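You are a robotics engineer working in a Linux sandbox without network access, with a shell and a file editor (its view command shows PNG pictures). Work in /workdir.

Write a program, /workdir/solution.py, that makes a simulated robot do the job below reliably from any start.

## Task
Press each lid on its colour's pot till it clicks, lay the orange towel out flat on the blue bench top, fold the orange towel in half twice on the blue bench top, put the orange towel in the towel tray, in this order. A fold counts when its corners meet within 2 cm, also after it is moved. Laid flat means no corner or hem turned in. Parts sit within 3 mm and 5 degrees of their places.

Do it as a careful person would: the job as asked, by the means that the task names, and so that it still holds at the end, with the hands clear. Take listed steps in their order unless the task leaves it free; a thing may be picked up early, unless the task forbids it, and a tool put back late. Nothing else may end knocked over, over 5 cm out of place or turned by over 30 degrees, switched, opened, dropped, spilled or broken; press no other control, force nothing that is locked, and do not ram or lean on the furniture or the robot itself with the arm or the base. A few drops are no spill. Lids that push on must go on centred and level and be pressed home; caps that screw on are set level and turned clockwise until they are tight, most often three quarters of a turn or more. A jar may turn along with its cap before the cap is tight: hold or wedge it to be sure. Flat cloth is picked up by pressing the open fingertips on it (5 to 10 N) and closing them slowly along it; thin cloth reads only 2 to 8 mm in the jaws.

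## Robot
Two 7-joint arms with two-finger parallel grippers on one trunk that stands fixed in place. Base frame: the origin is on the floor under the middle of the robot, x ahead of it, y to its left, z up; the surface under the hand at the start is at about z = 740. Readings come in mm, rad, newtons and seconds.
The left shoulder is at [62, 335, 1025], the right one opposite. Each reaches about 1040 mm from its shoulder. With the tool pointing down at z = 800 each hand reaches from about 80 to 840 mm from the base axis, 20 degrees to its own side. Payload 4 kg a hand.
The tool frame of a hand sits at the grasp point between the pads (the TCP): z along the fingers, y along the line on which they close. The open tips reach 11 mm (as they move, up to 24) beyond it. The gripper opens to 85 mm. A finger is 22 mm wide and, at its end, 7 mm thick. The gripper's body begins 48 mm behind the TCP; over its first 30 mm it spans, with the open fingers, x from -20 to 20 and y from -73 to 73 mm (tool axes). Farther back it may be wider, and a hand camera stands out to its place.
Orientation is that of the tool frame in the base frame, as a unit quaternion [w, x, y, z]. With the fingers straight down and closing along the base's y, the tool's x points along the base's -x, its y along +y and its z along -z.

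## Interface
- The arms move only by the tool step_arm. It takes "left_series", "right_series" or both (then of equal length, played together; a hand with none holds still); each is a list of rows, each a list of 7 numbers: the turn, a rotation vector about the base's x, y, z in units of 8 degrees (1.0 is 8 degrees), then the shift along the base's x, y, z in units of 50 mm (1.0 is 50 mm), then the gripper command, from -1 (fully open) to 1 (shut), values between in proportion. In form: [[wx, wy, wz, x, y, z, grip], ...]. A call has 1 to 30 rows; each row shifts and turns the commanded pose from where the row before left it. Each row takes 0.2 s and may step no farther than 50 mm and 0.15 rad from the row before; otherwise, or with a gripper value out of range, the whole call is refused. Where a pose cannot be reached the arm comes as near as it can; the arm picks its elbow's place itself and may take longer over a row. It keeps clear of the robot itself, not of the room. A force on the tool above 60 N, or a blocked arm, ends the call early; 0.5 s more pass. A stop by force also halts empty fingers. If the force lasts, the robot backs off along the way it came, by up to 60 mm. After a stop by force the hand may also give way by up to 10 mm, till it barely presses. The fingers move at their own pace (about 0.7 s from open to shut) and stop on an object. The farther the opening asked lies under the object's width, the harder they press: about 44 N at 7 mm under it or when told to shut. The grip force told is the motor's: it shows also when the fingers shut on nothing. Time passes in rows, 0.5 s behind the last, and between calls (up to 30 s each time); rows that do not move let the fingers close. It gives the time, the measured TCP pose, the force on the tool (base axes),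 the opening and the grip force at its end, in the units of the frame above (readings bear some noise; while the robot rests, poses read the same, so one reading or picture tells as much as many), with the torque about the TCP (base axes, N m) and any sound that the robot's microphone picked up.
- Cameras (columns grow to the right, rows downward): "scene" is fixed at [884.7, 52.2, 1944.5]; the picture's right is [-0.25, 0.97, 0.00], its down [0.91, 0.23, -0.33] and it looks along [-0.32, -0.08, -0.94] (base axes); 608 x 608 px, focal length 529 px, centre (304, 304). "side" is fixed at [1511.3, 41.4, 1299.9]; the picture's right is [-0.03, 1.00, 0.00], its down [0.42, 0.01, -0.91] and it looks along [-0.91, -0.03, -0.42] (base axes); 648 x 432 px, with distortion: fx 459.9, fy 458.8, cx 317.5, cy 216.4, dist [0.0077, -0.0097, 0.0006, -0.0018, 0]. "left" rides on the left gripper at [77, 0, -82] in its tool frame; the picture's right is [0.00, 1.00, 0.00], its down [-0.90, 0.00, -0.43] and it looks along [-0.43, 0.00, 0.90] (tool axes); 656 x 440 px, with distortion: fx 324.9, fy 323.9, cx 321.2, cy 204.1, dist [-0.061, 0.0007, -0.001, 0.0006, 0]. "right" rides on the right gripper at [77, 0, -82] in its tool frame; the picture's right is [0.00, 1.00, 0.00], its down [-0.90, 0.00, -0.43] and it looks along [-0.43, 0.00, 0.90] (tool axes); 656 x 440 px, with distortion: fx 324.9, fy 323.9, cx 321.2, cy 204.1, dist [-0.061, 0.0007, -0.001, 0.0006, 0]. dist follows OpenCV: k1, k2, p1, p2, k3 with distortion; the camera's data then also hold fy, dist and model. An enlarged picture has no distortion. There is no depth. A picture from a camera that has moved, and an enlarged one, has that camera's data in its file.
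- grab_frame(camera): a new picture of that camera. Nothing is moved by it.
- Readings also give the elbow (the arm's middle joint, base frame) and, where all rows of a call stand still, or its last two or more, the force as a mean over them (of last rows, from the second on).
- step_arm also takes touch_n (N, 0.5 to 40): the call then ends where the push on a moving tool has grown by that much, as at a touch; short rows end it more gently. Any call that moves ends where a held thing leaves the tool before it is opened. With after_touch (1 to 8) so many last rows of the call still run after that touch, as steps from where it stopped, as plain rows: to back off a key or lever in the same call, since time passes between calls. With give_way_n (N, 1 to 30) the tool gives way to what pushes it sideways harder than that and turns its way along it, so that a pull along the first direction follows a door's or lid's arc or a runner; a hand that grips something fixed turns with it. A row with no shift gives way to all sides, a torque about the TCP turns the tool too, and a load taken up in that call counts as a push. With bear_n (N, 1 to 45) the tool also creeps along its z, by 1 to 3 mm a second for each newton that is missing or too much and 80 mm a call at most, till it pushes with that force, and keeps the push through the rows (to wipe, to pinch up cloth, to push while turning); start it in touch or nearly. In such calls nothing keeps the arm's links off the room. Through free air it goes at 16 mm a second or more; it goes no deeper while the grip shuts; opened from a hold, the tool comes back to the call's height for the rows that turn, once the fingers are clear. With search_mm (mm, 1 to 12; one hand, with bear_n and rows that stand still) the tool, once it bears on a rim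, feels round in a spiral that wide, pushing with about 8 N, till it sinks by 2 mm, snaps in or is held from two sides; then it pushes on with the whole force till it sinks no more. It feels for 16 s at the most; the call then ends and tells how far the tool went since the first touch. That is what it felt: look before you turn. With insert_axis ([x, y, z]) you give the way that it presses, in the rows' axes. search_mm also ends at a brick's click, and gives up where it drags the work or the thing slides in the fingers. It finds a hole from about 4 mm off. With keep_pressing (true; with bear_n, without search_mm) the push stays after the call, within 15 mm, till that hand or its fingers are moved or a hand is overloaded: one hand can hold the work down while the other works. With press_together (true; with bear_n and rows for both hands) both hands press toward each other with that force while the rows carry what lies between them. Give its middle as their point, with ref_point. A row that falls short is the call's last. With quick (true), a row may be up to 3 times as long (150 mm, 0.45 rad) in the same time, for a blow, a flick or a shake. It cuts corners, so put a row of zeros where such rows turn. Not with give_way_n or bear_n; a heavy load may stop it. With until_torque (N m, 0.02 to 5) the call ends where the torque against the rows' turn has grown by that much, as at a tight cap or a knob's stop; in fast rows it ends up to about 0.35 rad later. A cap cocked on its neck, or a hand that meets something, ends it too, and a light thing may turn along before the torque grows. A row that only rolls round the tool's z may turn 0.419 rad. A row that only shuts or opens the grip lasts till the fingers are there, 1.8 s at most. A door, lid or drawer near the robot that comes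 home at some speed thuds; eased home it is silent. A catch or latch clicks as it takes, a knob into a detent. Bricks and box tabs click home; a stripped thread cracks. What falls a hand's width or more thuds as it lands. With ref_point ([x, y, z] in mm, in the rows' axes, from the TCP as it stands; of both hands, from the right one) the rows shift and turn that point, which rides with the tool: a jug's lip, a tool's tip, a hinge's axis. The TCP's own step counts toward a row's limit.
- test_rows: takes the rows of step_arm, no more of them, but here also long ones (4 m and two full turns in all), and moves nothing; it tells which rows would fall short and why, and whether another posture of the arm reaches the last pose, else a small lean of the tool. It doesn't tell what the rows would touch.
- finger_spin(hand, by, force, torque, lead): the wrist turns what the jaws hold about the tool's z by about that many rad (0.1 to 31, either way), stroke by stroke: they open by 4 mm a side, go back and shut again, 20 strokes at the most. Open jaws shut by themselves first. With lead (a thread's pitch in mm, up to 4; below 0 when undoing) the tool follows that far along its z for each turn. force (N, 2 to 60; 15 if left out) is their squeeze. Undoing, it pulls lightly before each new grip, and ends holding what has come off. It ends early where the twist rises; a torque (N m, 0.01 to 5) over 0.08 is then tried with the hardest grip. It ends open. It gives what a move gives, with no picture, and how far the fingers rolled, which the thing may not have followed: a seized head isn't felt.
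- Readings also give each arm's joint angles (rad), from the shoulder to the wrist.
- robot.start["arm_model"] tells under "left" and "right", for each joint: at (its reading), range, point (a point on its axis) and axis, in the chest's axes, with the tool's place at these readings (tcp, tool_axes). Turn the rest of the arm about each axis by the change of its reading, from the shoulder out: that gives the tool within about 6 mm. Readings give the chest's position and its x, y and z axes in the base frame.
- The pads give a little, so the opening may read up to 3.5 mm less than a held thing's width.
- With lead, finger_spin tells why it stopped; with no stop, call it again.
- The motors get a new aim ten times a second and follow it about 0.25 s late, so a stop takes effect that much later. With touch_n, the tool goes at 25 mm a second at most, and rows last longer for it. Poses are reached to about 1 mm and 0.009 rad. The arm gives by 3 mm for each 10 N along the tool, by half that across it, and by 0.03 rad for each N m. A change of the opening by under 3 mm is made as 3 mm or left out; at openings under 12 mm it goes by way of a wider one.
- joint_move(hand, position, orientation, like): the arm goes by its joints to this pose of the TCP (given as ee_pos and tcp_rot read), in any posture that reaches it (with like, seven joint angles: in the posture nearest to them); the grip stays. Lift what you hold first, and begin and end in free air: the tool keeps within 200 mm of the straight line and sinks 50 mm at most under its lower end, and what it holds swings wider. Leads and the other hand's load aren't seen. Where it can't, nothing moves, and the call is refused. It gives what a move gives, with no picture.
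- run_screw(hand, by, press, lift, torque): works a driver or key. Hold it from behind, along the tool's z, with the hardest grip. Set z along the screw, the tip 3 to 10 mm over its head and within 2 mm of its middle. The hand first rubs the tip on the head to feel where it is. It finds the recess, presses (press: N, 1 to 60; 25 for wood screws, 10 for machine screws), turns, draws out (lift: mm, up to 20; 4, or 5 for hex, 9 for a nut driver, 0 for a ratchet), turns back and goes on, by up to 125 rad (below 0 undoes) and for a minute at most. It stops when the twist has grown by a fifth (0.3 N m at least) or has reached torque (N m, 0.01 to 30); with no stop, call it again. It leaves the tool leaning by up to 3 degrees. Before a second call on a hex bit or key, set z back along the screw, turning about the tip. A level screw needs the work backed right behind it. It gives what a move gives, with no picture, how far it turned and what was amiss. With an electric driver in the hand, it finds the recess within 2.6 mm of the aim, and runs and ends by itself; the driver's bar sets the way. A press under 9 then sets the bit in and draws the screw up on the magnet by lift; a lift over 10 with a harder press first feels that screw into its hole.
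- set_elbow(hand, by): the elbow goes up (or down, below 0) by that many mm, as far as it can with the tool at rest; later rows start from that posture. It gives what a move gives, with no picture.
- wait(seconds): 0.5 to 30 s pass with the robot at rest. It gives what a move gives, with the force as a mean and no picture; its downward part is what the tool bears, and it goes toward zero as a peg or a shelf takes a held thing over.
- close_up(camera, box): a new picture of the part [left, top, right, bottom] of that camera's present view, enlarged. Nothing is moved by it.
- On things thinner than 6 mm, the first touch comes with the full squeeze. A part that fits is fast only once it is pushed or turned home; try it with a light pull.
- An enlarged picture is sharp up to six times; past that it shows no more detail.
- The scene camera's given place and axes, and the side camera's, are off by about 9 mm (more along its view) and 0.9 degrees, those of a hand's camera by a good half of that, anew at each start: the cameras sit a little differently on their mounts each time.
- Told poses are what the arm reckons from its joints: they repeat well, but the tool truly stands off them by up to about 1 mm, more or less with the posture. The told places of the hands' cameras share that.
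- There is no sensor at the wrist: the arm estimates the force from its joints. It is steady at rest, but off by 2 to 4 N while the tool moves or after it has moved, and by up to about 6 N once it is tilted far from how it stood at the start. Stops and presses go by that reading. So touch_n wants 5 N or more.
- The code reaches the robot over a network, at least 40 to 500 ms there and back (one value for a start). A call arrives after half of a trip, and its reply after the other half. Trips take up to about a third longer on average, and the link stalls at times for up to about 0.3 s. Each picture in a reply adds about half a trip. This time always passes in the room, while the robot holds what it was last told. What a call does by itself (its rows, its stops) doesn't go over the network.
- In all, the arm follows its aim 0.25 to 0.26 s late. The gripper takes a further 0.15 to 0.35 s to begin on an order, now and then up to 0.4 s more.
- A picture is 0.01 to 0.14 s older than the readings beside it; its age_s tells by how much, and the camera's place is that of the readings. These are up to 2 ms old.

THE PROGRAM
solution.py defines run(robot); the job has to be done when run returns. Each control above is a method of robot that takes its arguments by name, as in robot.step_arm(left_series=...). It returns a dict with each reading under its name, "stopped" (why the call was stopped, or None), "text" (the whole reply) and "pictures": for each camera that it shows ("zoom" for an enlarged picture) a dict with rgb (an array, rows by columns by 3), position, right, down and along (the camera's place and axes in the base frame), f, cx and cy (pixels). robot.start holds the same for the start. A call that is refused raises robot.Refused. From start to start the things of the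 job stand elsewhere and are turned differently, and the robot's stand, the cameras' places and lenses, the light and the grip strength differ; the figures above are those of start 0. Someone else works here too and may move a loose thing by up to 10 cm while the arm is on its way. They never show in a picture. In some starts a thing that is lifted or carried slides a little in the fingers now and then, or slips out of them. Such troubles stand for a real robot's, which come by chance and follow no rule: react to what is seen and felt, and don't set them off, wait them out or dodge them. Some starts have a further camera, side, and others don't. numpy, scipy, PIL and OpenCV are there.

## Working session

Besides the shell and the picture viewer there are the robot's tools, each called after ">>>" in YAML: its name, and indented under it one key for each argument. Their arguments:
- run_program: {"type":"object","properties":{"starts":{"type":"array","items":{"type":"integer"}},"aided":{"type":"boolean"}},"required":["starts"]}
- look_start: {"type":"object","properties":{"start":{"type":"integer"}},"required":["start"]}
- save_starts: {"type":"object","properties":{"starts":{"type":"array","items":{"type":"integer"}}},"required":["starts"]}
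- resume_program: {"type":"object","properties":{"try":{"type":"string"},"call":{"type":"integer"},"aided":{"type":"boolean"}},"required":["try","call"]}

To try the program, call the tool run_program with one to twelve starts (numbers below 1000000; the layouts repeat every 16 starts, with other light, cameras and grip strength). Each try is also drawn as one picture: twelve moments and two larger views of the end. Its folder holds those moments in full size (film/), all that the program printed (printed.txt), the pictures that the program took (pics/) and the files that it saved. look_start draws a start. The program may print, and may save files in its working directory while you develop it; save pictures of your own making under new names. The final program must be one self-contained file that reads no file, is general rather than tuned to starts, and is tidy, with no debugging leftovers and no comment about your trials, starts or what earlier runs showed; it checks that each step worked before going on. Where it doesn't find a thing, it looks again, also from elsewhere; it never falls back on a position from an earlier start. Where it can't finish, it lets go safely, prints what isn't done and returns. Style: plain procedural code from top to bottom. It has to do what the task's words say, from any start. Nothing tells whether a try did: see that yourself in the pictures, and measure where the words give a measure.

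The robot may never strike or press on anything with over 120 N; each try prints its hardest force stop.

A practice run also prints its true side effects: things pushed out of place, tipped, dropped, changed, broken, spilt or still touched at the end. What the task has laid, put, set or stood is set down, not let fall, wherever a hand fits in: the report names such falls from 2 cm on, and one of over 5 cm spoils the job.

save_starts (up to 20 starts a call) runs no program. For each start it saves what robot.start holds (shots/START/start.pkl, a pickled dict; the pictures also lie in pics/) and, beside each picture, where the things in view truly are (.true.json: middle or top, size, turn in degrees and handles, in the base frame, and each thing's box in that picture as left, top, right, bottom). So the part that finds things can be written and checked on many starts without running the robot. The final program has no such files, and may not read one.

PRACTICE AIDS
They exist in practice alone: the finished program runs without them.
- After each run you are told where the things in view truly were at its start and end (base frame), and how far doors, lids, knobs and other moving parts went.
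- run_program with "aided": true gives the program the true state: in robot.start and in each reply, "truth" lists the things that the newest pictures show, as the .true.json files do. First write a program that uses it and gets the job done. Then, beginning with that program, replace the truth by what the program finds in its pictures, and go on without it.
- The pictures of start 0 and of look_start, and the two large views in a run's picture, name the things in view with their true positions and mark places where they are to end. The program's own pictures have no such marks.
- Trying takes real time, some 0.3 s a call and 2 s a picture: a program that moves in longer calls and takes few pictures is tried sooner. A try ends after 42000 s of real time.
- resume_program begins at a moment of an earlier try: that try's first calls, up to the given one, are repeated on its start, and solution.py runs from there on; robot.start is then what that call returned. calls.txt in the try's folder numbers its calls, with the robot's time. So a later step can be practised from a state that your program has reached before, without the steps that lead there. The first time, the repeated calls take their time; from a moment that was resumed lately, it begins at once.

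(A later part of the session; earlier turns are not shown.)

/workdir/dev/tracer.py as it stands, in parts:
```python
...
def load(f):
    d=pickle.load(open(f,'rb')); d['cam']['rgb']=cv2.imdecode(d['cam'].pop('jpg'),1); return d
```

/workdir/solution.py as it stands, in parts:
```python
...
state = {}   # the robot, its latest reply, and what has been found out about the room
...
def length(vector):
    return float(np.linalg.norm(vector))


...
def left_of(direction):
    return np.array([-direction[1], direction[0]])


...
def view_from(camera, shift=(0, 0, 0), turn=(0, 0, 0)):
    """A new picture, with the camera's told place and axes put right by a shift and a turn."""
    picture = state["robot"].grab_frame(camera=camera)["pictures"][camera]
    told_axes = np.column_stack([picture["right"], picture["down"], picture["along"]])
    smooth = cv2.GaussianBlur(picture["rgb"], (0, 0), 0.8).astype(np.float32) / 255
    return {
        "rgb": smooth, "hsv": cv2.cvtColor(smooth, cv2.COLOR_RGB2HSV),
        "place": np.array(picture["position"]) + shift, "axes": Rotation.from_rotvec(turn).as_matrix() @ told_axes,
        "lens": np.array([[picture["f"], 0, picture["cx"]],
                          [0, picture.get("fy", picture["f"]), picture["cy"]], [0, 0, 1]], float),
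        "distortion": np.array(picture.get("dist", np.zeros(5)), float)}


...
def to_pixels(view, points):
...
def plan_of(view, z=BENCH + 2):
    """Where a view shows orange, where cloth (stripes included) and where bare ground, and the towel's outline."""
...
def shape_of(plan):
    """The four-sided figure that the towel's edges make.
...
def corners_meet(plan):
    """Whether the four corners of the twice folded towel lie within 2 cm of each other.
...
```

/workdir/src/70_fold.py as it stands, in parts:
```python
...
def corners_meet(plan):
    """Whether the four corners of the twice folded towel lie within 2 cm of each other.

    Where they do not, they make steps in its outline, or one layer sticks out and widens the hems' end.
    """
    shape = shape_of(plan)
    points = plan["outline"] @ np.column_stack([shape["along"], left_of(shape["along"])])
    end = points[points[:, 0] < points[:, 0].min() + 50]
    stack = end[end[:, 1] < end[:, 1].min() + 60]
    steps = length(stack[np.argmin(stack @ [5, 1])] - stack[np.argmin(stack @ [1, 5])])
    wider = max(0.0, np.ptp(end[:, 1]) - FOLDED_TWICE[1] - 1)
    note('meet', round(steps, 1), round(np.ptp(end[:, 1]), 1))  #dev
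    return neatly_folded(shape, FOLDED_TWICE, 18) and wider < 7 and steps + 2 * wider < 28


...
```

>>> run_program:
  starts: [257,258,259,260,261,262,263,264,265,266,267,268]
  aided: false

```text
start 257: the program ran to its end; ended at 693 s after 322 calls; force stops 0; side effects: none; picture: runs/121_start257/film.png
truly, at the start (base frame, mm): red pot lid middle [498.0, -451.0, 746.0], turned -143.0 degrees; yellow pot lid middle [761.0, -437.0, 746.0], turned 164.0 degrees; green pot lid middle [372.0, -310.0, 746.0], turned 126.0 degrees; purple pot lid middle [460.0, -354.0, 746.0], turned -104.0 degrees; orange towel middle [543.0, 25.0, 758.0], its own corners [[528.0, -24.0, 741.0], [603.0, -65.0, 762.0], [643.0, 60.0, 741.0], [446.0, 154.0, 741.0]], 26% lying open; blue bench top top [680.0, 50.0, 740.0], turned -90.0 degrees; tray top [537.0, 434.0, 744.0], turned -109.0 degrees; towel tray middle [537.0, 434.0, 757.0], turned -109.0 degrees
truly, at the end (base frame, mm): red pot lid middle [406.0, -250.0, 783.0], turned -114.0 degrees; yellow pot lid middle [482.0, -250.0, 783.0], turned -176.0 degrees; green pot lid middle [558.0, -250.0, 783.0], turned 130.0 degrees; purple pot lid middle [634.0, -250.0, 783.0], turned -93.0 degrees; orange towel middle [542.0, 452.0, 750.0], its own corners [[426.0, 413.0, 748.0], [425.0, 411.0, 746.0], [423.0, 415.0, 745.0], [419.0, 421.0, 751.0]], 25% lying open; blue bench top top [680.0, 50.0, 740.0], turned -90.0 degrees; tray top [537.0, 434.0, 744.0], turned -109.0 degrees; towel tray middle [537.0, 434.0, 757.0], turned -109.0 degrees
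  135 s  The red lid has clicked onto its pot.
  224 s  The yellow lid has clicked onto its pot.
  260 s  The green lid has clicked onto its pot.
  295 s  The purple lid has clicked onto its pot.
  507 s  The towel lies flat.
  633 s  The towel is folded twice, and its corners meet.
  687 s  The lids are on, and the towel lies folded in the tray.

start 258: the program ran to its end; ended at 922 s after 488 calls; force stops 0; side effects: none; picture: runs/121_start258/film.png
truly, at the start (base frame, mm): red pot lid middle [431.0, -436.0, 746.0], turned 5.0 degrees; yellow pot lid middle [819.0, -180.0, 746.0], turned 13.0 degrees; green pot lid middle [610.0, -366.0, 746.0], turned -86.0 degrees; purple pot lid middle [599.0, -488.0, 746.0], turned 81.0 degrees; orange towel middle [607.0, 52.0, 758.0], its own corners [[592.0, 24.0, 741.0], [704.0, -25.0, 754.0], [681.0, 61.0, 744.0], [508.0, 205.0, 741.0]], 30% lying open; blue bench top top [680.0, 50.0, 740.0], turned -90.0 degrees; tray top [601.0, 435.0, 744.0], turned -78.0 degrees; towel tray middle [601.0, 435.0, 757.0], turned -78.0 degrees
truly, at the end (base frame, mm): red pot lid middle [406.0, -250.0, 783.0], turned 34.0 degrees; yellow pot lid middle [482.0, -250.0, 783.0], turned 13.0 degrees; green pot lid middle [558.0, -250.0, 783.0], turned -72.0 degrees; purple pot lid middle [634.0, -250.0, 783.0], turned 105.0 degrees; orange towel middle [590.0, 459.0, 749.0], its own corners [[496.0, 379.0, 752.0], [497.0, 377.0, 747.0], [493.0, 381.0, 745.0], [489.0, 385.0, 755.0]], 26% lying open; blue bench top top [680.0, 50.0, 740.0], turned -90.0 degrees; tray top [601.0, 435.0, 744.0], turned -78.0 degrees; towel tray middle [601.0, 435.0, 757.0], turned -78.0 degrees
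  124 s  The red lid has clicked onto its pot.
  157 s  The yellow lid has clicked onto its pot.
  186 s  The green lid has clicked onto its pot.
  214 s  The purple lid has clicked onto its pot.
  398 s  The towel lies flat.
  510 s  The towel is folded twice, but its corners may not meet.
  510 s  That did not come out neatly; the towel is spread again.
  758 s  The towel lies flat.
  869 s  The towel is folded twice, and its corners meet.
  918 s  The lids are on, and the towel lies folded in the tray.

start 259: the program ran to its end; ended at 1116 s after 495 calls; force stops 0; side effects: none; picture: runs/121_start259/film.png
truly, at the start (base frame, mm): red pot lid middle [631.0, -178.0, 746.0], turned 45.0 degrees; yellow pot lid middle [507.0, -486.0, 746.0], turned -10.0 degrees; green pot lid middle [360.0, -393.0, 746.0], turned 75.0 degrees; purple pot lid middle [351.0, -485.0, 746.0], turned -122.0 degrees; orange towel middle [548.0, 20.0, 758.0], its own corners [[542.0, 2.0, 741.0], [555.0, -84.0, 748.0], [647.0, -23.0, 767.0], [589.0, 148.0, 741.0]], 25% lying open; blue bench top top [580.0, 50.0, 740.0], turned -90.0 degrees; tray top [439.0, 381.0, 744.0], turned -79.0 degrees; towel tray middle [439.0, 381.0, 757.0], turned -79.0 degrees
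truly, at the end (base frame, mm): red pot lid middle [306.0, -250.0, 783.0], turned 49.0 degrees; yellow pot lid middle [382.0, -250.0, 783.0], turned 23.0 degrees; green pot lid middle [458.0, -250.0, 783.0], turned 99.0 degrees; purple pot lid middle [534.0, -250.0, 783.0], turned -84.0 degrees; orange towel middle [434.0, 401.0, 750.0], its own corners [[341.0, 318.0, 755.0], [337.0, 325.0, 746.0], [348.0, 312.0, 745.0], [346.0, 316.0, 747.0]], 26% lying open; blue bench top top [580.0, 50.0, 740.0], turned -90.0 degrees; tray top [439.0, 381.0, 744.0], turned -79.0 degrees; towel tray middle [439.0, 381.0, 757.0], turned -79.0 degrees
  147 s  The red lid has clicked onto its pot.
  183 s  The yellow lid has clicked onto its pot.
  216 s  The green lid has clicked onto its pot.
  249 s  The purple lid has clicked onto its pot.
  936 s  The towel lies flat.
 1066 s  The towel is folded twice, and its corners meet.
 1110 s  The lids are on, and the towel lies folded in the tray.

start 260: the program ran to its end; ended at 1483 s after 693 calls; force stops 0; side effects: none; picture: runs/121_start260/film.png
truly, at the start (base frame, mm): red pot lid middle [694.0, -304.0, 746.0], turned -39.0 degrees; yellow pot lid middle [335.0, -465.0, 746.0], turned -63.0 degrees; green pot lid middle [338.0, -373.0, 746.0], turned -167.0 degrees; purple pot lid middle [452.0, -411.0, 746.0], turned 47.0 degrees; orange towel middle [583.0, -15.0, 757.0], its own corners [[570.0, -38.0, 741.0], [593.0, -122.0, 756.0], [676.0, -27.0, 741.0], [590.0, 126.0, 741.0]], 28% lying open; blue bench top top [630.0, 0.0, 740.0], turned -90.0 degrees; tray top [594.0, 427.0, 744.0], turned -110.0 degrees
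truly, at the end (base frame, mm): red pot lid middle [356.0, -300.0, 783.0], turned -39.0 degrees; yellow pot lid middle [432.0, -300.0, 783.0], turned -31.0 degrees; green pot lid middle [508.0, -300.0, 783.0], turned -131.0 degrees; purple pot lid middle [584.0, -300.0, 783.0], turned 62.0 degrees; orange towel middle [583.0, 429.0, 752.0], its own corners [[472.0, 372.0, 748.0], [463.0, 397.0, 755.0], [472.0, 365.0, 745.0], [477.0, 383.0, 749.0]], 25% lying open; blue bench top top [630.0, 0.0, 740.0], turned -90.0 degrees; tray top [594.0, 427.0, 744.0], turned -110.0 degrees; towel tray middle [594.0, 427.0, 757.0], turned -110.0 degrees
  139 s  The red lid has clicked onto its pot.
  169 s  The yellow lid has clicked onto its pot.
  202 s  The green lid has clicked onto its pot.
  234 s  The purple lid has clicked onto its pot.
  613 s  The towel lies flat.
  722 s  The towel is folded twice, but its corners may not meet.
  722 s  That did not come out neatly; the towel is spread again.
 1319 s  The towel lies flat.
 1435 s  The towel is folded twice, but its corners may not meet.
 1478 s  Stopped, as the towel was taken to the tray but not seen to lie neatly, and no time is left to fold it again. Not done: getting the towel neatly folded into the tray

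start 261: the program ran to its end; ended at 1789 s after 772 calls; force stops 0; side effects: none; picture: runs/121_start261/film.png
truly, at the start (base frame, mm): red pot lid middle [565.0, -431.0, 746.0], turned -174.0 degrees; yellow pot lid middle [342.0, -514.0, 746.0], turned -98.0 degrees; green pot lid middle [631.0, -531.0, 746.0], turned -125.0 degrees; purple pot lid middle [438.0, -500.0, 746.0], turned -137.0 degrees; orange towel middle [502.0, -14.0, 757.0], its own corners [[492.0, -43.0, 741.0], [533.0, -120.0, 751.0], [621.0, -6.0, 741.0], [462.0, 133.0, 741.0]], 28% lying open; blue bench top top [630.0, -50.0, 740.0], turned -90.0 degrees; tray top [523.0, 333.0, 744.0], turned -70.0 degrees; towel tray middle [523.0, 333.0, 757.0], turned -70.0 degrees
truly, at the end (base frame, mm): red pot lid middle [356.0, -350.0, 783.0], turned -166.0 degrees; yellow pot lid middle [432.0, -350.0, 783.0], turned -67.0 degrees; green pot lid middle [508.0, -350.0, 783.0], turned -104.0 degrees; purple pot lid middle [584.0, -350.0, 783.0], turned -115.0 degrees; orange towel middle [519.0, 337.0, 749.0], its own corners [[454.0, 231.0, 769.0], [436.0, 247.0, 745.0], [461.0, 225.0, 748.0], [454.0, 250.0, 749.0]], 26% lying open; blue bench top top [630.0, -50.0, 740.0], turned -90.0 degrees; tray top [523.0, 333.0, 744.0], turned -70.0 degrees; towel tray middle [523.0, 333.0, 757.0], turned -70.0 degrees
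  130 s  The red lid has clicked onto its pot.
  168 s  The yellow lid has clicked onto its pot.
  222 s  The green lid has clicked onto its pot.
  256 s  The purple lid has clicked onto its pot.
  460 s  The towel lies flat.
  580 s  The towel is folded twice, but its corners may not meet.
  580 s  That did not come out neatly; the towel is spread again.
 1516 s  The towel lies flat.
 1741 s  The towel is folded twice, but its corners may not meet.
 1783 s  Stopped, as the towel was taken to the tray but not seen to lie neatly, and no time is left to fold it again. Not done: getting the towel neatly folded into the tray

start 262: the program ran to its end; ended at 678 s after 340 calls; force stops 0; side effects: none; picture: runs/121_start262/film.png
truly, at the start (base frame, mm): red pot lid middle [733.0, -423.0, 746.0], turned -67.0 degrees; yellow pot lid middle [546.0, -400.0, 746.0], turned -9.0 degrees; green pot lid middle [559.0, -503.0, 746.0], turned 49.0 degrees; purple pot lid middle [451.0, -428.0, 746.0], turned -126.0 degrees; orange towel middle [578.0, -1.0, 758.0], its own corners [[554.0, -37.0, 741.0], [601.0, -111.0, 757.0], [671.0, 5.0, 741.0], [549.0, 113.0, 741.0]], 24% lying open; blue bench top top [630.0, 0.0, 740.0], turned -90.0 degrees; tray top [552.0, 352.0, 744.0], turned -79.0 degrees; towel tray middle [552.0, 352.0, 757.0], turned -79.0 degrees
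truly, at the end (base frame, mm): red pot lid middle [356.0, -300.0, 783.0], turned -53.0 degrees; yellow pot lid middle [432.0, -300.0, 783.0], turned 4.0 degrees; green pot lid middle [508.0, -300.0, 783.0], turned 72.0 degrees; purple pot lid middle [584.0, -300.0, 783.0], turned -109.0 degrees; orange towel middle [557.0, 351.0, 751.0], its own corners [[486.0, 249.0, 750.0], [484.0, 249.0, 745.0], [488.0, 245.0, 745.0], [484.0, 252.0, 747.0]], 24% lying open; blue bench top top [630.0, 0.0, 740.0], turned -90.0 degrees; tray top [552.0, 352.0, 744.0], turned -79.0 degrees; towel tray middle [552.0, 352.0, 757.0], turned -79.0 degrees
  138 s  The red lid has clicked onto its pot.
  170 s  The yellow lid has clicked onto its pot.
  207 s  The green lid has clicked onto its pot.
  245 s  The purple lid has clicked onto its pot.
  503 s  The towel lies flat.
  631 s  The towel is folded twice, and its corners meet.
  673 s  The lids are on, and the towel lies folded in the tray.

start 263: the program ran to its end; ended at 939 s after 431 calls; force stops 0; side effects: none; picture: runs/121_start263/film.png
truly, at the start (base frame, mm): red pot lid middle [575.0, -395.0, 746.0], turned -95.0 degrees; yellow pot lid middle [826.0, -334.0, 746.0], turned -10.0 degrees; green pot lid middle [630.0, -537.0, 746.0], turned 75.0 degrees; purple pot lid middle [419.0, -382.0, 746.0], turned 176.0 degrees; orange towel middle [576.0, 68.0, 756.0], its own corners [[563.0, 50.0, 741.0], [583.0, -34.0, 753.0], [650.0, 58.0, 741.0], [552.0, 213.0, 741.0]], 28% lying open; blue bench top top [680.0, 0.0, 740.0], turned -90.0 degrees; tray top [626.0, 357.0, 744.0], turned -102.0 degrees; towel tray middle [626.0, 357.0, 757.0], turned -102.0 degrees
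truly, at the end (base frame, mm): red pot lid middle [406.0, -300.0, 783.0], turned -83.0 degrees; yellow pot lid middle [482.0, -300.0, 783.0], turned -6.0 degrees; green pot lid middle [558.0, -300.0, 783.0], turned 99.0 degrees; purple pot lid middle [634.0, -300.0, 783.0], turned -172.0 degrees; orange towel middle [631.0, 378.0, 750.0], its own corners [[520.0, 337.0, 763.0], [517.0, 330.0, 745.0], [510.0, 335.0, 746.0], [519.0, 343.0, 760.0]], 25% lying open; blue bench top top [680.0, 0.0, 740.0], turned -90.0 degrees; tray top [626.0, 357.0, 744.0], turned -102.0 degrees; towel tray middle [626.0, 357.0, 757.0], turned -102.0 degrees
  140 s  The red lid has clicked onto its pot.
  176 s  The yellow lid has clicked onto its pot.
  214 s  The green lid has clicked onto its pot.
  261 s  The purple lid has clicked onto its pot.
  462 s  The towel lies flat.
  582 s  The towel is folded twice, but its corners may not meet.
  582 s  That did not come out neatly; the towel is spread again.
  778 s  The towel lies flat.
  894 s  The towel is folded twice, but its corners may not meet.
  934 s  Stopped, as the towel was taken to the tray but not seen to lie neatly, and no time is left to fold it again. Not done: getting the towel neatly folded into the tray

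start 264: the program ran to its end; ended at 1058 s after 525 calls; force stops 0; side effects: none; picture: runs/121_start264/film.png
truly, at the start (base frame, mm): red pot lid middle [741.0, -435.0, 746.0], turned 127.0 degrees; yellow pot lid middle [644.0, -541.0, 746.0], turned 89.0 degrees; green pot lid middle [291.0, -541.0, 746.0], turned 87.0 degrees; purple pot lid middle [446.0, -523.0, 746.0], turned 172.0 degrees; orange towel middle [520.0, -45.0, 757.0], its own corners [[506.0, -64.0, 741.0], [517.0, -148.0, 755.0], [611.0, -63.0, 741.0], [531.0, 110.0, 741.0]], 26% lying open; blue bench top top [580.0, -100.0, 740.0], turned -90.0 degrees; tray top [529.0, 254.0, 744.0], turned -66.0 degrees; towel tray middle [529.0, 254.0, 757.0], turned -66.0 degrees
truly, at the end (base frame, mm): red pot lid middle [306.0, -400.0, 783.0], turned 120.0 degrees; yellow pot lid middle [382.0, -400.0, 783.0], turned 95.0 degrees; green pot lid middle [458.0, -400.0, 783.0], turned 119.0 degrees; purple pot lid middle [534.0, -400.0, 783.0], turned -169.0 degrees; orange towel middle [515.0, 277.0, 749.0], its own corners [[452.0, 173.0, 752.0], [437.0, 172.0, 756.0], [433.0, 183.0, 751.0], [448.0, 177.0, 745.0]], 26% lying open; blue bench top top [580.0, -100.0, 740.0], turned -90.0 degrees; tray top [529.0, 254.0, 744.0], turned -66.0 degrees; towel tray middle [529.0, 254.0, 757.0], turned -66.0 degrees
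  116 s  The red lid has clicked onto its pot.
  150 s  The yellow lid has clicked onto its pot.
  194 s  The green lid has clicked onto its pot.
  220 s  The purple lid has clicked onto its pot.
  422 s  The towel lies flat.
  522 s  The towel is folded twice, but its corners may not meet.
  522 s  That did not come out neatly; the towel is spread again.
  879 s  The towel lies flat.
 1015 s  The towel is folded twice, but its corners may not meet.
 1053 s  Stopped, as the towel was taken to the tray but not seen to lie neatly, and no time is left to fold it again. Not done: getting the towel neatly folded into the tray

start 265: the program ran to its end; ended at 597 s after 309 calls; force stops 0; side effects: none; picture: runs/121_start265/film.png
truly, at the start (base frame, mm): red pot lid middle [569.0, -550.0, 746.0], turned 15.0 degrees; yellow pot lid middle [754.0, -382.0, 746.0], turned 174.0 degrees; green pot lid middle [708.0, -514.0, 746.0], turned -136.0 degrees; purple pot lid middle [472.0, -514.0, 746.0], turned 153.0 degrees; orange towel middle [623.0, -15.0, 758.0], its own corners [[634.0, -37.0, 741.0], [691.0, -106.0, 758.0], [699.0, -28.0, 741.0], [551.0, 97.0, 741.0]], 29% lying open; blue bench top top [680.0, -100.0, 740.0], turned -90.0 degrees; tray top [592.0, 329.0, 744.0], turned -95.0 degrees; towel tray middle [592.0, 329.0, 757.0], turned -95.0 degrees
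truly, at the end (base frame, mm): red pot lid middle [406.0, -400.0, 783.0], turned 27.0 degrees; yellow pot lid middle [482.0, -400.0, 783.0], turned 169.0 degrees; green pot lid middle [558.0, -400.0, 783.0], turned -128.0 degrees; purple pot lid middle [634.0, -400.0, 783.0], turned 171.0 degrees; orange towel middle [580.0, 354.0, 752.0], its own corners [[478.0, 294.0, 748.0], [472.0, 293.0, 746.0], [479.0, 293.0, 745.0], [483.0, 298.0, 752.0]], 24% lying open; blue bench top top [680.0, -100.0, 740.0], turned -90.0 degrees; tray top [592.0, 329.0, 744.0], turned -95.0 degrees; towel tray middle [592.0, 329.0, 757.0], turned -95.0 degrees
  115 s  The red lid has clicked onto its pot.
  137 s  The yellow lid has clicked onto its pot.
  184 s  The green lid has clicked onto its pot.
  246 s  The purple lid has clicked onto its pot.
  434 s  The towel lies flat.
  551 s  The towel is folded twice, and its corners meet.
  592 s  The lids are on, and the towel lies folded in the tray.

start 266: the program ran to its end; ended at 861 s after 411 calls; force stops 0; side effects: none; picture: runs/121_start266/film.png
truly, at the start (base frame, mm): red pot lid middle [668.0, -519.0, 746.0], turned -130.0 degrees; yellow pot lid middle [880.0, -292.0, 746.0], turned 36.0 degrees; green pot lid middle [554.0, -595.0, 746.0], turned -128.0 degrees; purple pot lid middle [539.0, -485.0, 746.0], turned 51.0 degrees; orange towel middle [585.0, -89.0, 757.0], its own corners [[602.0, -108.0, 741.0], [659.0, -170.0, 758.0], [666.0, -44.0, 741.0], [489.0, 5.0, 741.0]], 28% lying open; blue bench top top [730.0, -50.0, 740.0], turned -90.0 degrees; tray top [673.0, 253.0, 744.0], turned -90.0 degrees; towel tray middle [673.0, 253.0, 757.0], turned -90.0 degrees
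truly, at the end (base frame, mm): red pot lid middle [456.0, -350.0, 783.0], turned -115.0 degrees; yellow pot lid middle [532.0, -350.0, 783.0], turned 31.0 degrees; green pot lid middle [608.0, -350.0, 783.0], turned -102.0 degrees; purple pot lid middle [684.0, -350.0, 783.0], turned 67.0 degrees; orange towel middle [661.0, 266.0, 750.0], its own corners [[555.0, 188.0, 746.0], [583.0, 203.0, 753.0], [563.0, 195.0, 752.0], [559.0, 207.0, 745.0]], 25% lying open; blue bench top top [730.0, -50.0, 740.0], turned -90.0 degrees; tray top [673.0, 253.0, 744.0], turned -90.0 degrees
  113 s  The red lid has clicked onto its pot.
  155 s  The yellow lid has clicked onto its pot.
  190 s  The green lid has clicked onto its pot.
  230 s  The purple lid has clicked onto its pot.
  687 s  The towel lies flat.
  814 s  The towel is folded twice, and its corners meet.
  856 s  The lids are on, and the towel lies folded in the tray.

start 267: the program ran to its end; ended at 1022 s after 493 calls; force stops 0; side effects: none; picture: runs/121_start267/film.png
truly, at the start (base frame, mm): red pot lid middle [490.0, -620.0, 746.0], turned 123.0 degrees; yellow pot lid middle [467.0, -480.0, 746.0], turned -156.0 degrees; green pot lid middle [603.0, -478.0, 746.0], turned 152.0 degrees; purple pot lid middle [742.0, -420.0, 746.0], turned 123.0 degrees; orange towel middle [526.0, 40.0, 758.0], its own corners [[538.0, 14.0, 741.0], [595.0, -42.0, 751.0], [594.0, 102.0, 741.0], [411.0, 119.0, 741.0]], 24% lying open; blue bench top top [630.0, -50.0, 740.0], turned -90.0 degrees; tray top [454.0, 350.0, 744.0], turned -84.0 degrees; towel tray middle [454.0, 350.0, 757.0], turned -84.0 degrees
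truly, at the end (base frame, mm): red pot lid middle [356.0, -350.0, 783.0], turned 151.0 degrees; yellow pot lid middle [432.0, -350.0, 783.0], turned -139.0 degrees; green pot lid middle [508.0, -350.0, 783.0], turned 165.0 degrees; purple pot lid middle [584.0, -350.0, 783.0], turned 129.0 degrees; orange towel middle [458.0, 358.0, 750.0], its own corners [[378.0, 264.0, 752.0], [369.0, 271.0, 745.0], [381.0, 259.0, 745.0], [388.0, 278.0, 748.0]], 25% lying open; blue bench top top [630.0, -50.0, 740.0], turned -90.0 degrees; tray top [454.0, 350.0, 744.0], turned -84.0 degrees; towel tray middle [454.0, 350.0, 757.0], turned -84.0 degrees
  115 s  The red lid has clicked onto its pot.
  143 s  The yellow lid has clicked onto its pot.
  181 s  The green lid has clicked onto its pot.
  209 s  The purple lid has clicked onto its pot.
  429 s  The towel lies flat.
  544 s  The towel is folded twice, but its corners may not meet.
  544 s  That did not come out neatly; the towel is spread again.
  862 s  The towel lies flat.
  977 s  The towel is folded twice, and its corners meet.
 1018 s  The lids are on, and the towel lies folded in the tray.

start 268: the program ran to its end; ended at 1580 s after 634 calls; force stops 0; side effects: none; picture: runs/121_start268/film.png
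truly, at the start (base frame, mm): red pot lid middle [489.0, -456.0, 746.0], turned -20.0 degrees; yellow pot lid middle [777.0, -409.0, 746.0], turned 74.0 degrees; green pot lid middle [696.0, -499.0, 746.0], turned 34.0 degrees; purple pot lid middle [593.0, -612.0, 746.0], turned -123.0 degrees; orange towel middle [624.0, -56.0, 758.0], its own corners [[622.0, -83.0, 741.0], [691.0, -140.0, 758.0], [723.0, -34.0, 741.0], [560.0, 68.0, 741.0]], 24% lying open; blue bench top top [730.0, -50.0, 740.0], turned -90.0 degrees; tray top [666.0, 261.0, 744.0], turned -96.0 degrees; towel tray middle [666.0, 261.0, 757.0], turned -96.0 degrees
truly, at the end (base frame, mm): red pot lid middle [456.0, -350.0, 783.0], turned -6.0 degrees; yellow pot lid middle [532.0, -350.0, 783.0], turned 78.0 degrees; green pot lid middle [608.0, -350.0, 783.0], turned 48.0 degrees; purple pot lid middle [684.0, -350.0, 783.0], turned -97.0 degrees; orange towel middle [664.0, 277.0, 750.0], its own corners [[556.0, 213.0, 748.0], [543.0, 250.0, 752.0], [555.0, 215.0, 745.0], [556.0, 217.0, 748.0]], 27% lying open; blue bench top top [730.0, -50.0, 740.0], turned -90.0 degrees; tray top [666.0, 261.0, 744.0], turned -96.0 degrees
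  152 s  The red lid has clicked onto its pot.
  192 s  The yellow lid has clicked onto its pot.
  251 s  The green lid has clicked onto its pot.
  295 s  The purple lid has clicked onto its pot.
  519 s  The towel lies flat.
  658 s  The towel is folded twice, but its corners may not meet.
  658 s  That did not come out neatly; the towel is spread again.
 1382 s  The towel lies flat.
 1529 s  The towel is folded twice, but its corners may not meet.
 1574 s  Stopped, as the towel was taken to the tray but not seen to lie neatly, and no time is left to fold it again. Not done: getting the towel neatly folded into the tray
```

```bash
cd /workdir; python3 - <<'E'
import numpy as np
R={257:('done',[[426,413,748],[425,411,746],[423,415,745],[419,421,751]]),
258:('done',[[496,379,752],[497,377,747],[493,381,745],[489,385,755]]),
259:('done',[[341,318,755],[337,325,746],[348,312,745],[346,316,747]]),
260:('doubt',[[472,372,748],[463,397,755],[472,365,745],[477,383,749]]),
261:('doubt',[[454,231,769],[436,247,745],[461,225,748],[454,250,749]]),
262:('done',[[486,249,750],[484,249,745],[488,245,745],[484,252,747]]),
263:('doubt',[[520,337,763],[517,330,745],[510,335,746],[519,343,760]]),
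264:('doubt',[[452,173,752],[437,172,756],[433,183,751],[448,177,745]]),
265:('done',[[478,294,748],[472,293,746],[479,293,745],[483,298,752]]),
266:('done',[[555,188,746],[583,203,753],[563,195,752],[559,207,745]]),
267:('done',[[378,264,752],[369,271,745],[381,259,745],[388,278,748]]),
268:('doubt',[[556,213,748],[543,250,752],[555,215,745],[556,217,748]])}
for k,(s,o) in R.items():
    o=np.array(o,float); d=o[:,None]-o
    print(k,s,'3D %.1f'%np.linalg.norm(d,axis=2).max(),'flat %.1f'%np.linalg.norm(d[...,:2],axis=2).max())
E
cmp solution.py dev/final_1050.py && echo same; ls runs/121_start266/pics | tail -8
```

```text
257 done 3D 12.7 flat 11.7
258 done 3D 13.9 flat 11.3
259 done 3D 17.1 flat 17.0
260 doubt 3D 34.7 flat 33.2
261 doubt 3D 34.0 flat 33.3
262 done 3D 8.3 flat 8.1
263 doubt 3D 19.9 flat 13.2
264 doubt 3D 21.5 flat 21.5
265 done 3D 13.5 flat 12.1
266 done 3D 32.5 flat 31.8
267 done 3D 20.5 flat 20.2
268 doubt 3D 39.4 flat 39.2
same
445_left.json
445_left.png
448_left.json
448_left.png
456_left.json
456_left.png
462_left.json
462_left.png
```

View /workdir/runs/121_start266/film.png

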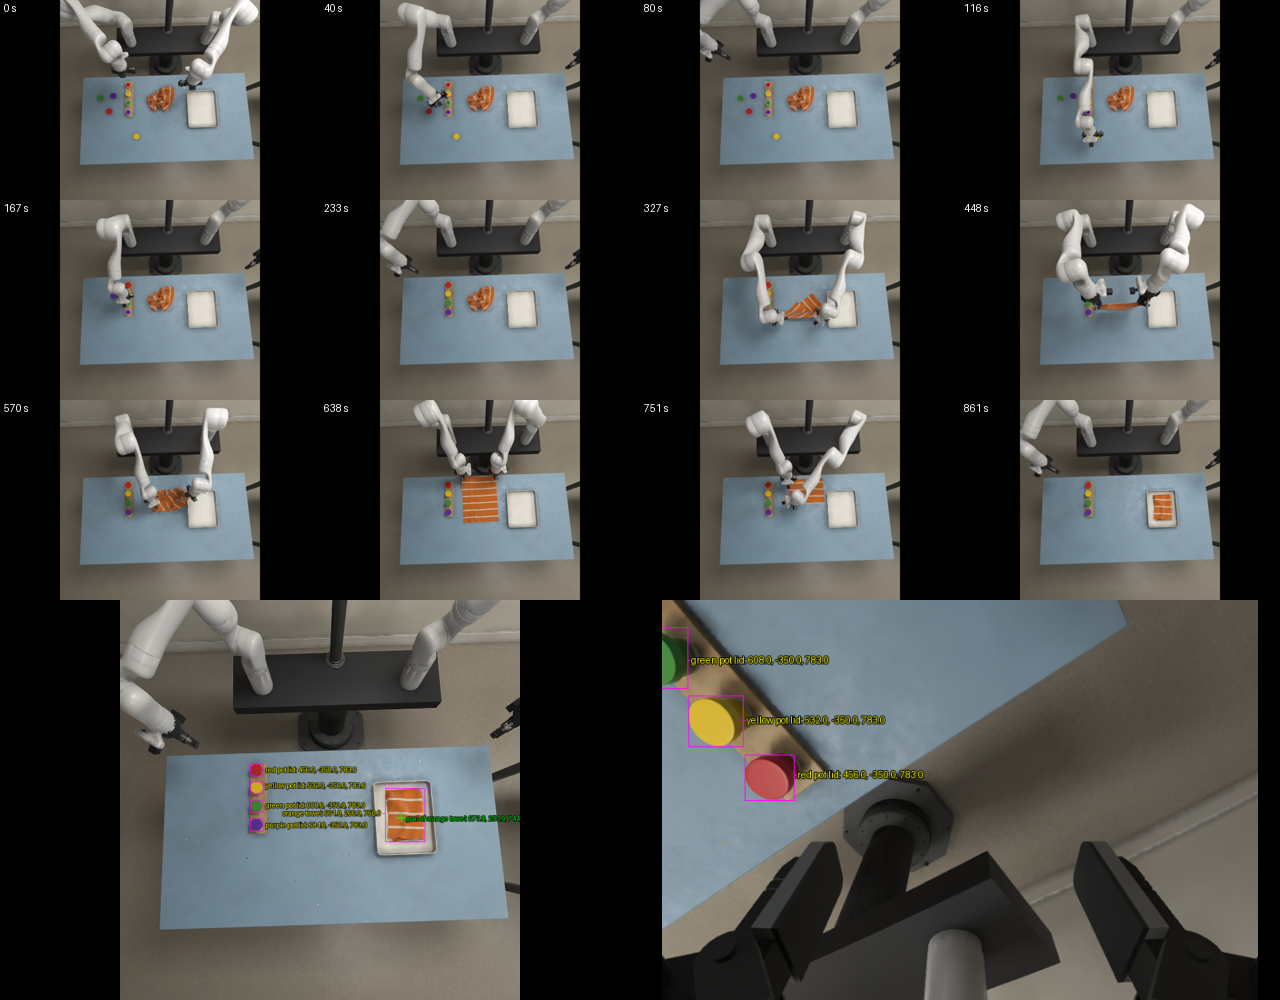

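```bash
cd /workdir; timeout 60 python3 - <<'E'
import glob,json,numpy as np,cv2,importlib.util as u
s=u.spec_from_file_location('s','solution.py'); m=u.module_from_spec(s); s.loader.exec_module(m)
true={257:12.7,258:13.9,259:17.1,260:34.7,261:34,262:8.3,263:19.9,264:21.5,265:13.5,266:32.5,267:20.5,268:39.4}
tiles=[]
for k,t in true.items():
    f=sorted(glob.glob(f'runs/121_start{k}/pics/*.png'),key=lambda p:int(p.split('/')[-1].split('_')[0]))[-1]
    p=json.load(open(f[:-3]+'json')); p['rgb']=cv2.imread(f)[...,::-1].copy()
    class R:
        def grab_frame(s,camera): return {'pictures':{camera:p}}
    m.state['robot']=R()
    try:
        v=m.view_from('left'); plan=m.plan_of(v,752); sh=m.shape_of(plan)
    except Exception as e: print(k,'error',repr(e),list(p)); continue
    pts=plan['outline']@np.column_stack([sh['along'],m.left_of(sh['along'])]); end=pts[pts[:,0]<pts[:,0].min()+50]; st=end[end[:,1]<end[:,1].min()+60]
    steps=m.length(st[np.argmin(st@[5,1])]-st[np.argmin(st@[1,5])])
    print(k,t,f[-12:],'steps %.1f width %.1f'%(steps,np.ptp(end[:,1])),*[np.round(sh[n],1) for n in('sizes','ends','gaps','stray')],m.corners_meet(plan))
    c=sh['centre']; a=sh['along']; l=m.left_of(a)
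    g=np.stack(np.mgrid[-135:5:.5,-100:100:.5],-1); P=c+g[...,:1]*a+g[...,1:]*l
    px=m.to_pixels(v,np.dstack([P,np.full(P.shape[:2],752.)])).reshape(*P.shape).astype(np.float32)
    im=cv2.remap(p['rgb'][...,::-1].copy(),px,None,cv2.INTER_CUBIC); cv2.putText(im,f'{k} {t}',(5,20),0,.7,(0,0,0),2); tiles.append(im)
if len(tiles)==12: cv2.imwrite('v/ends121.png',np.vstack([np.hstack(tiles[i:i+4]) for i in(0,4,8)]))
E
```

```text
257 12.7 368_left.png steps 17.2 width 150.0 [206.6 146.1] [11.1  2.4] [ 5.5  0.5  8.1 16.6] 2.7 True
258 13.9 540_left.png steps 17.0 width 150.2 [205.7 144.6] [0.7 4.1] [0.5 1.3 4.3 2.5] 1.6 True
259 17.1 551_left.png steps 13.6 width 146.3 [207.6 142.5] [2.9 1.4] [1.3 1.  2.7 1.1] 1.4 True
260 34.7 754_left.png steps 36.2 width 152.7 [212.7 151.3] [63.5  7.2] [29.8  0.7 20.7  8.4] 6.5 False
261 34 835_left.png steps 12.0 width 159.4 [216.8 149. ] [ 5.3 15.3] [1.3 0.5 6.1 1. ] 1.4 False
262 8.3 387_left.png steps 11.2 width 137.7 [203.5 136.2] [5.9 5.6] [4.4 3.6 4.3 8.9] 2.4 True
263 19.9 484_left.png steps 21.3 width 155.1 [205.5 147.2] [3.6 7.4] [4.3 1.  9.  7.7] 1.6 False
264 21.5 578_left.png steps 18.0 width 153.2 [207.  148.4] [26.1  0.4] [ 6.4  0.8  4.5 12.9] 3.4 False
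265 13.5 350_left.png steps 3.6 width 147.6 [192.4 147.6] [32.9  4.8] [19.6  0.1  3.5  2.7] 3.2 True
266 32.5 462_left.png steps 5.8 width 152.4 [214.7 145.3] [1.1 3.8] [ 2.9  5.   0.5 10.8] 2.3 True
267 20.5 545_left.png steps 23.0 width 152.2 [209.8 144.9] [16.6 17.6] [ 1.9  0.7 10.   7.8] 2.7 False
268 39.4 696_left.png steps 43.9 width 156.4 [216.4 148.4] [18.8 14.2] [ 2.7  5.2 14.   9. ] 4.5 False
```

>>> save_starts:
  starts: [0]

```text
shots/0: start.pkl, pics/000_scene.true.json, pics/000_right.true.json, pics/000_left.true.json, pics/000_side.true.json
```

```bash
cd /workdir; sed -i 's/and wider < 7 and/and wider < 4 and/' src/70_fold.py; python3 build.py final; diff dev/final_1050.py solution.py
```

```text
1703 lines
1171c1171
< TOWEL_TIME = 1050.0                       # seconds that the work on the towel may take
---
> TOWEL_TIME = 7200.0                       # seconds that the work on the towel may take
1448c1448
<     return neatly_folded(shape, FOLDED_TWICE, 18) and wider < 7 and steps + 2 * wider < 28
---
>     return neatly_folded(shape, FOLDED_TWICE, 18) and wider < 4 and steps + 2 * wider < 28
```

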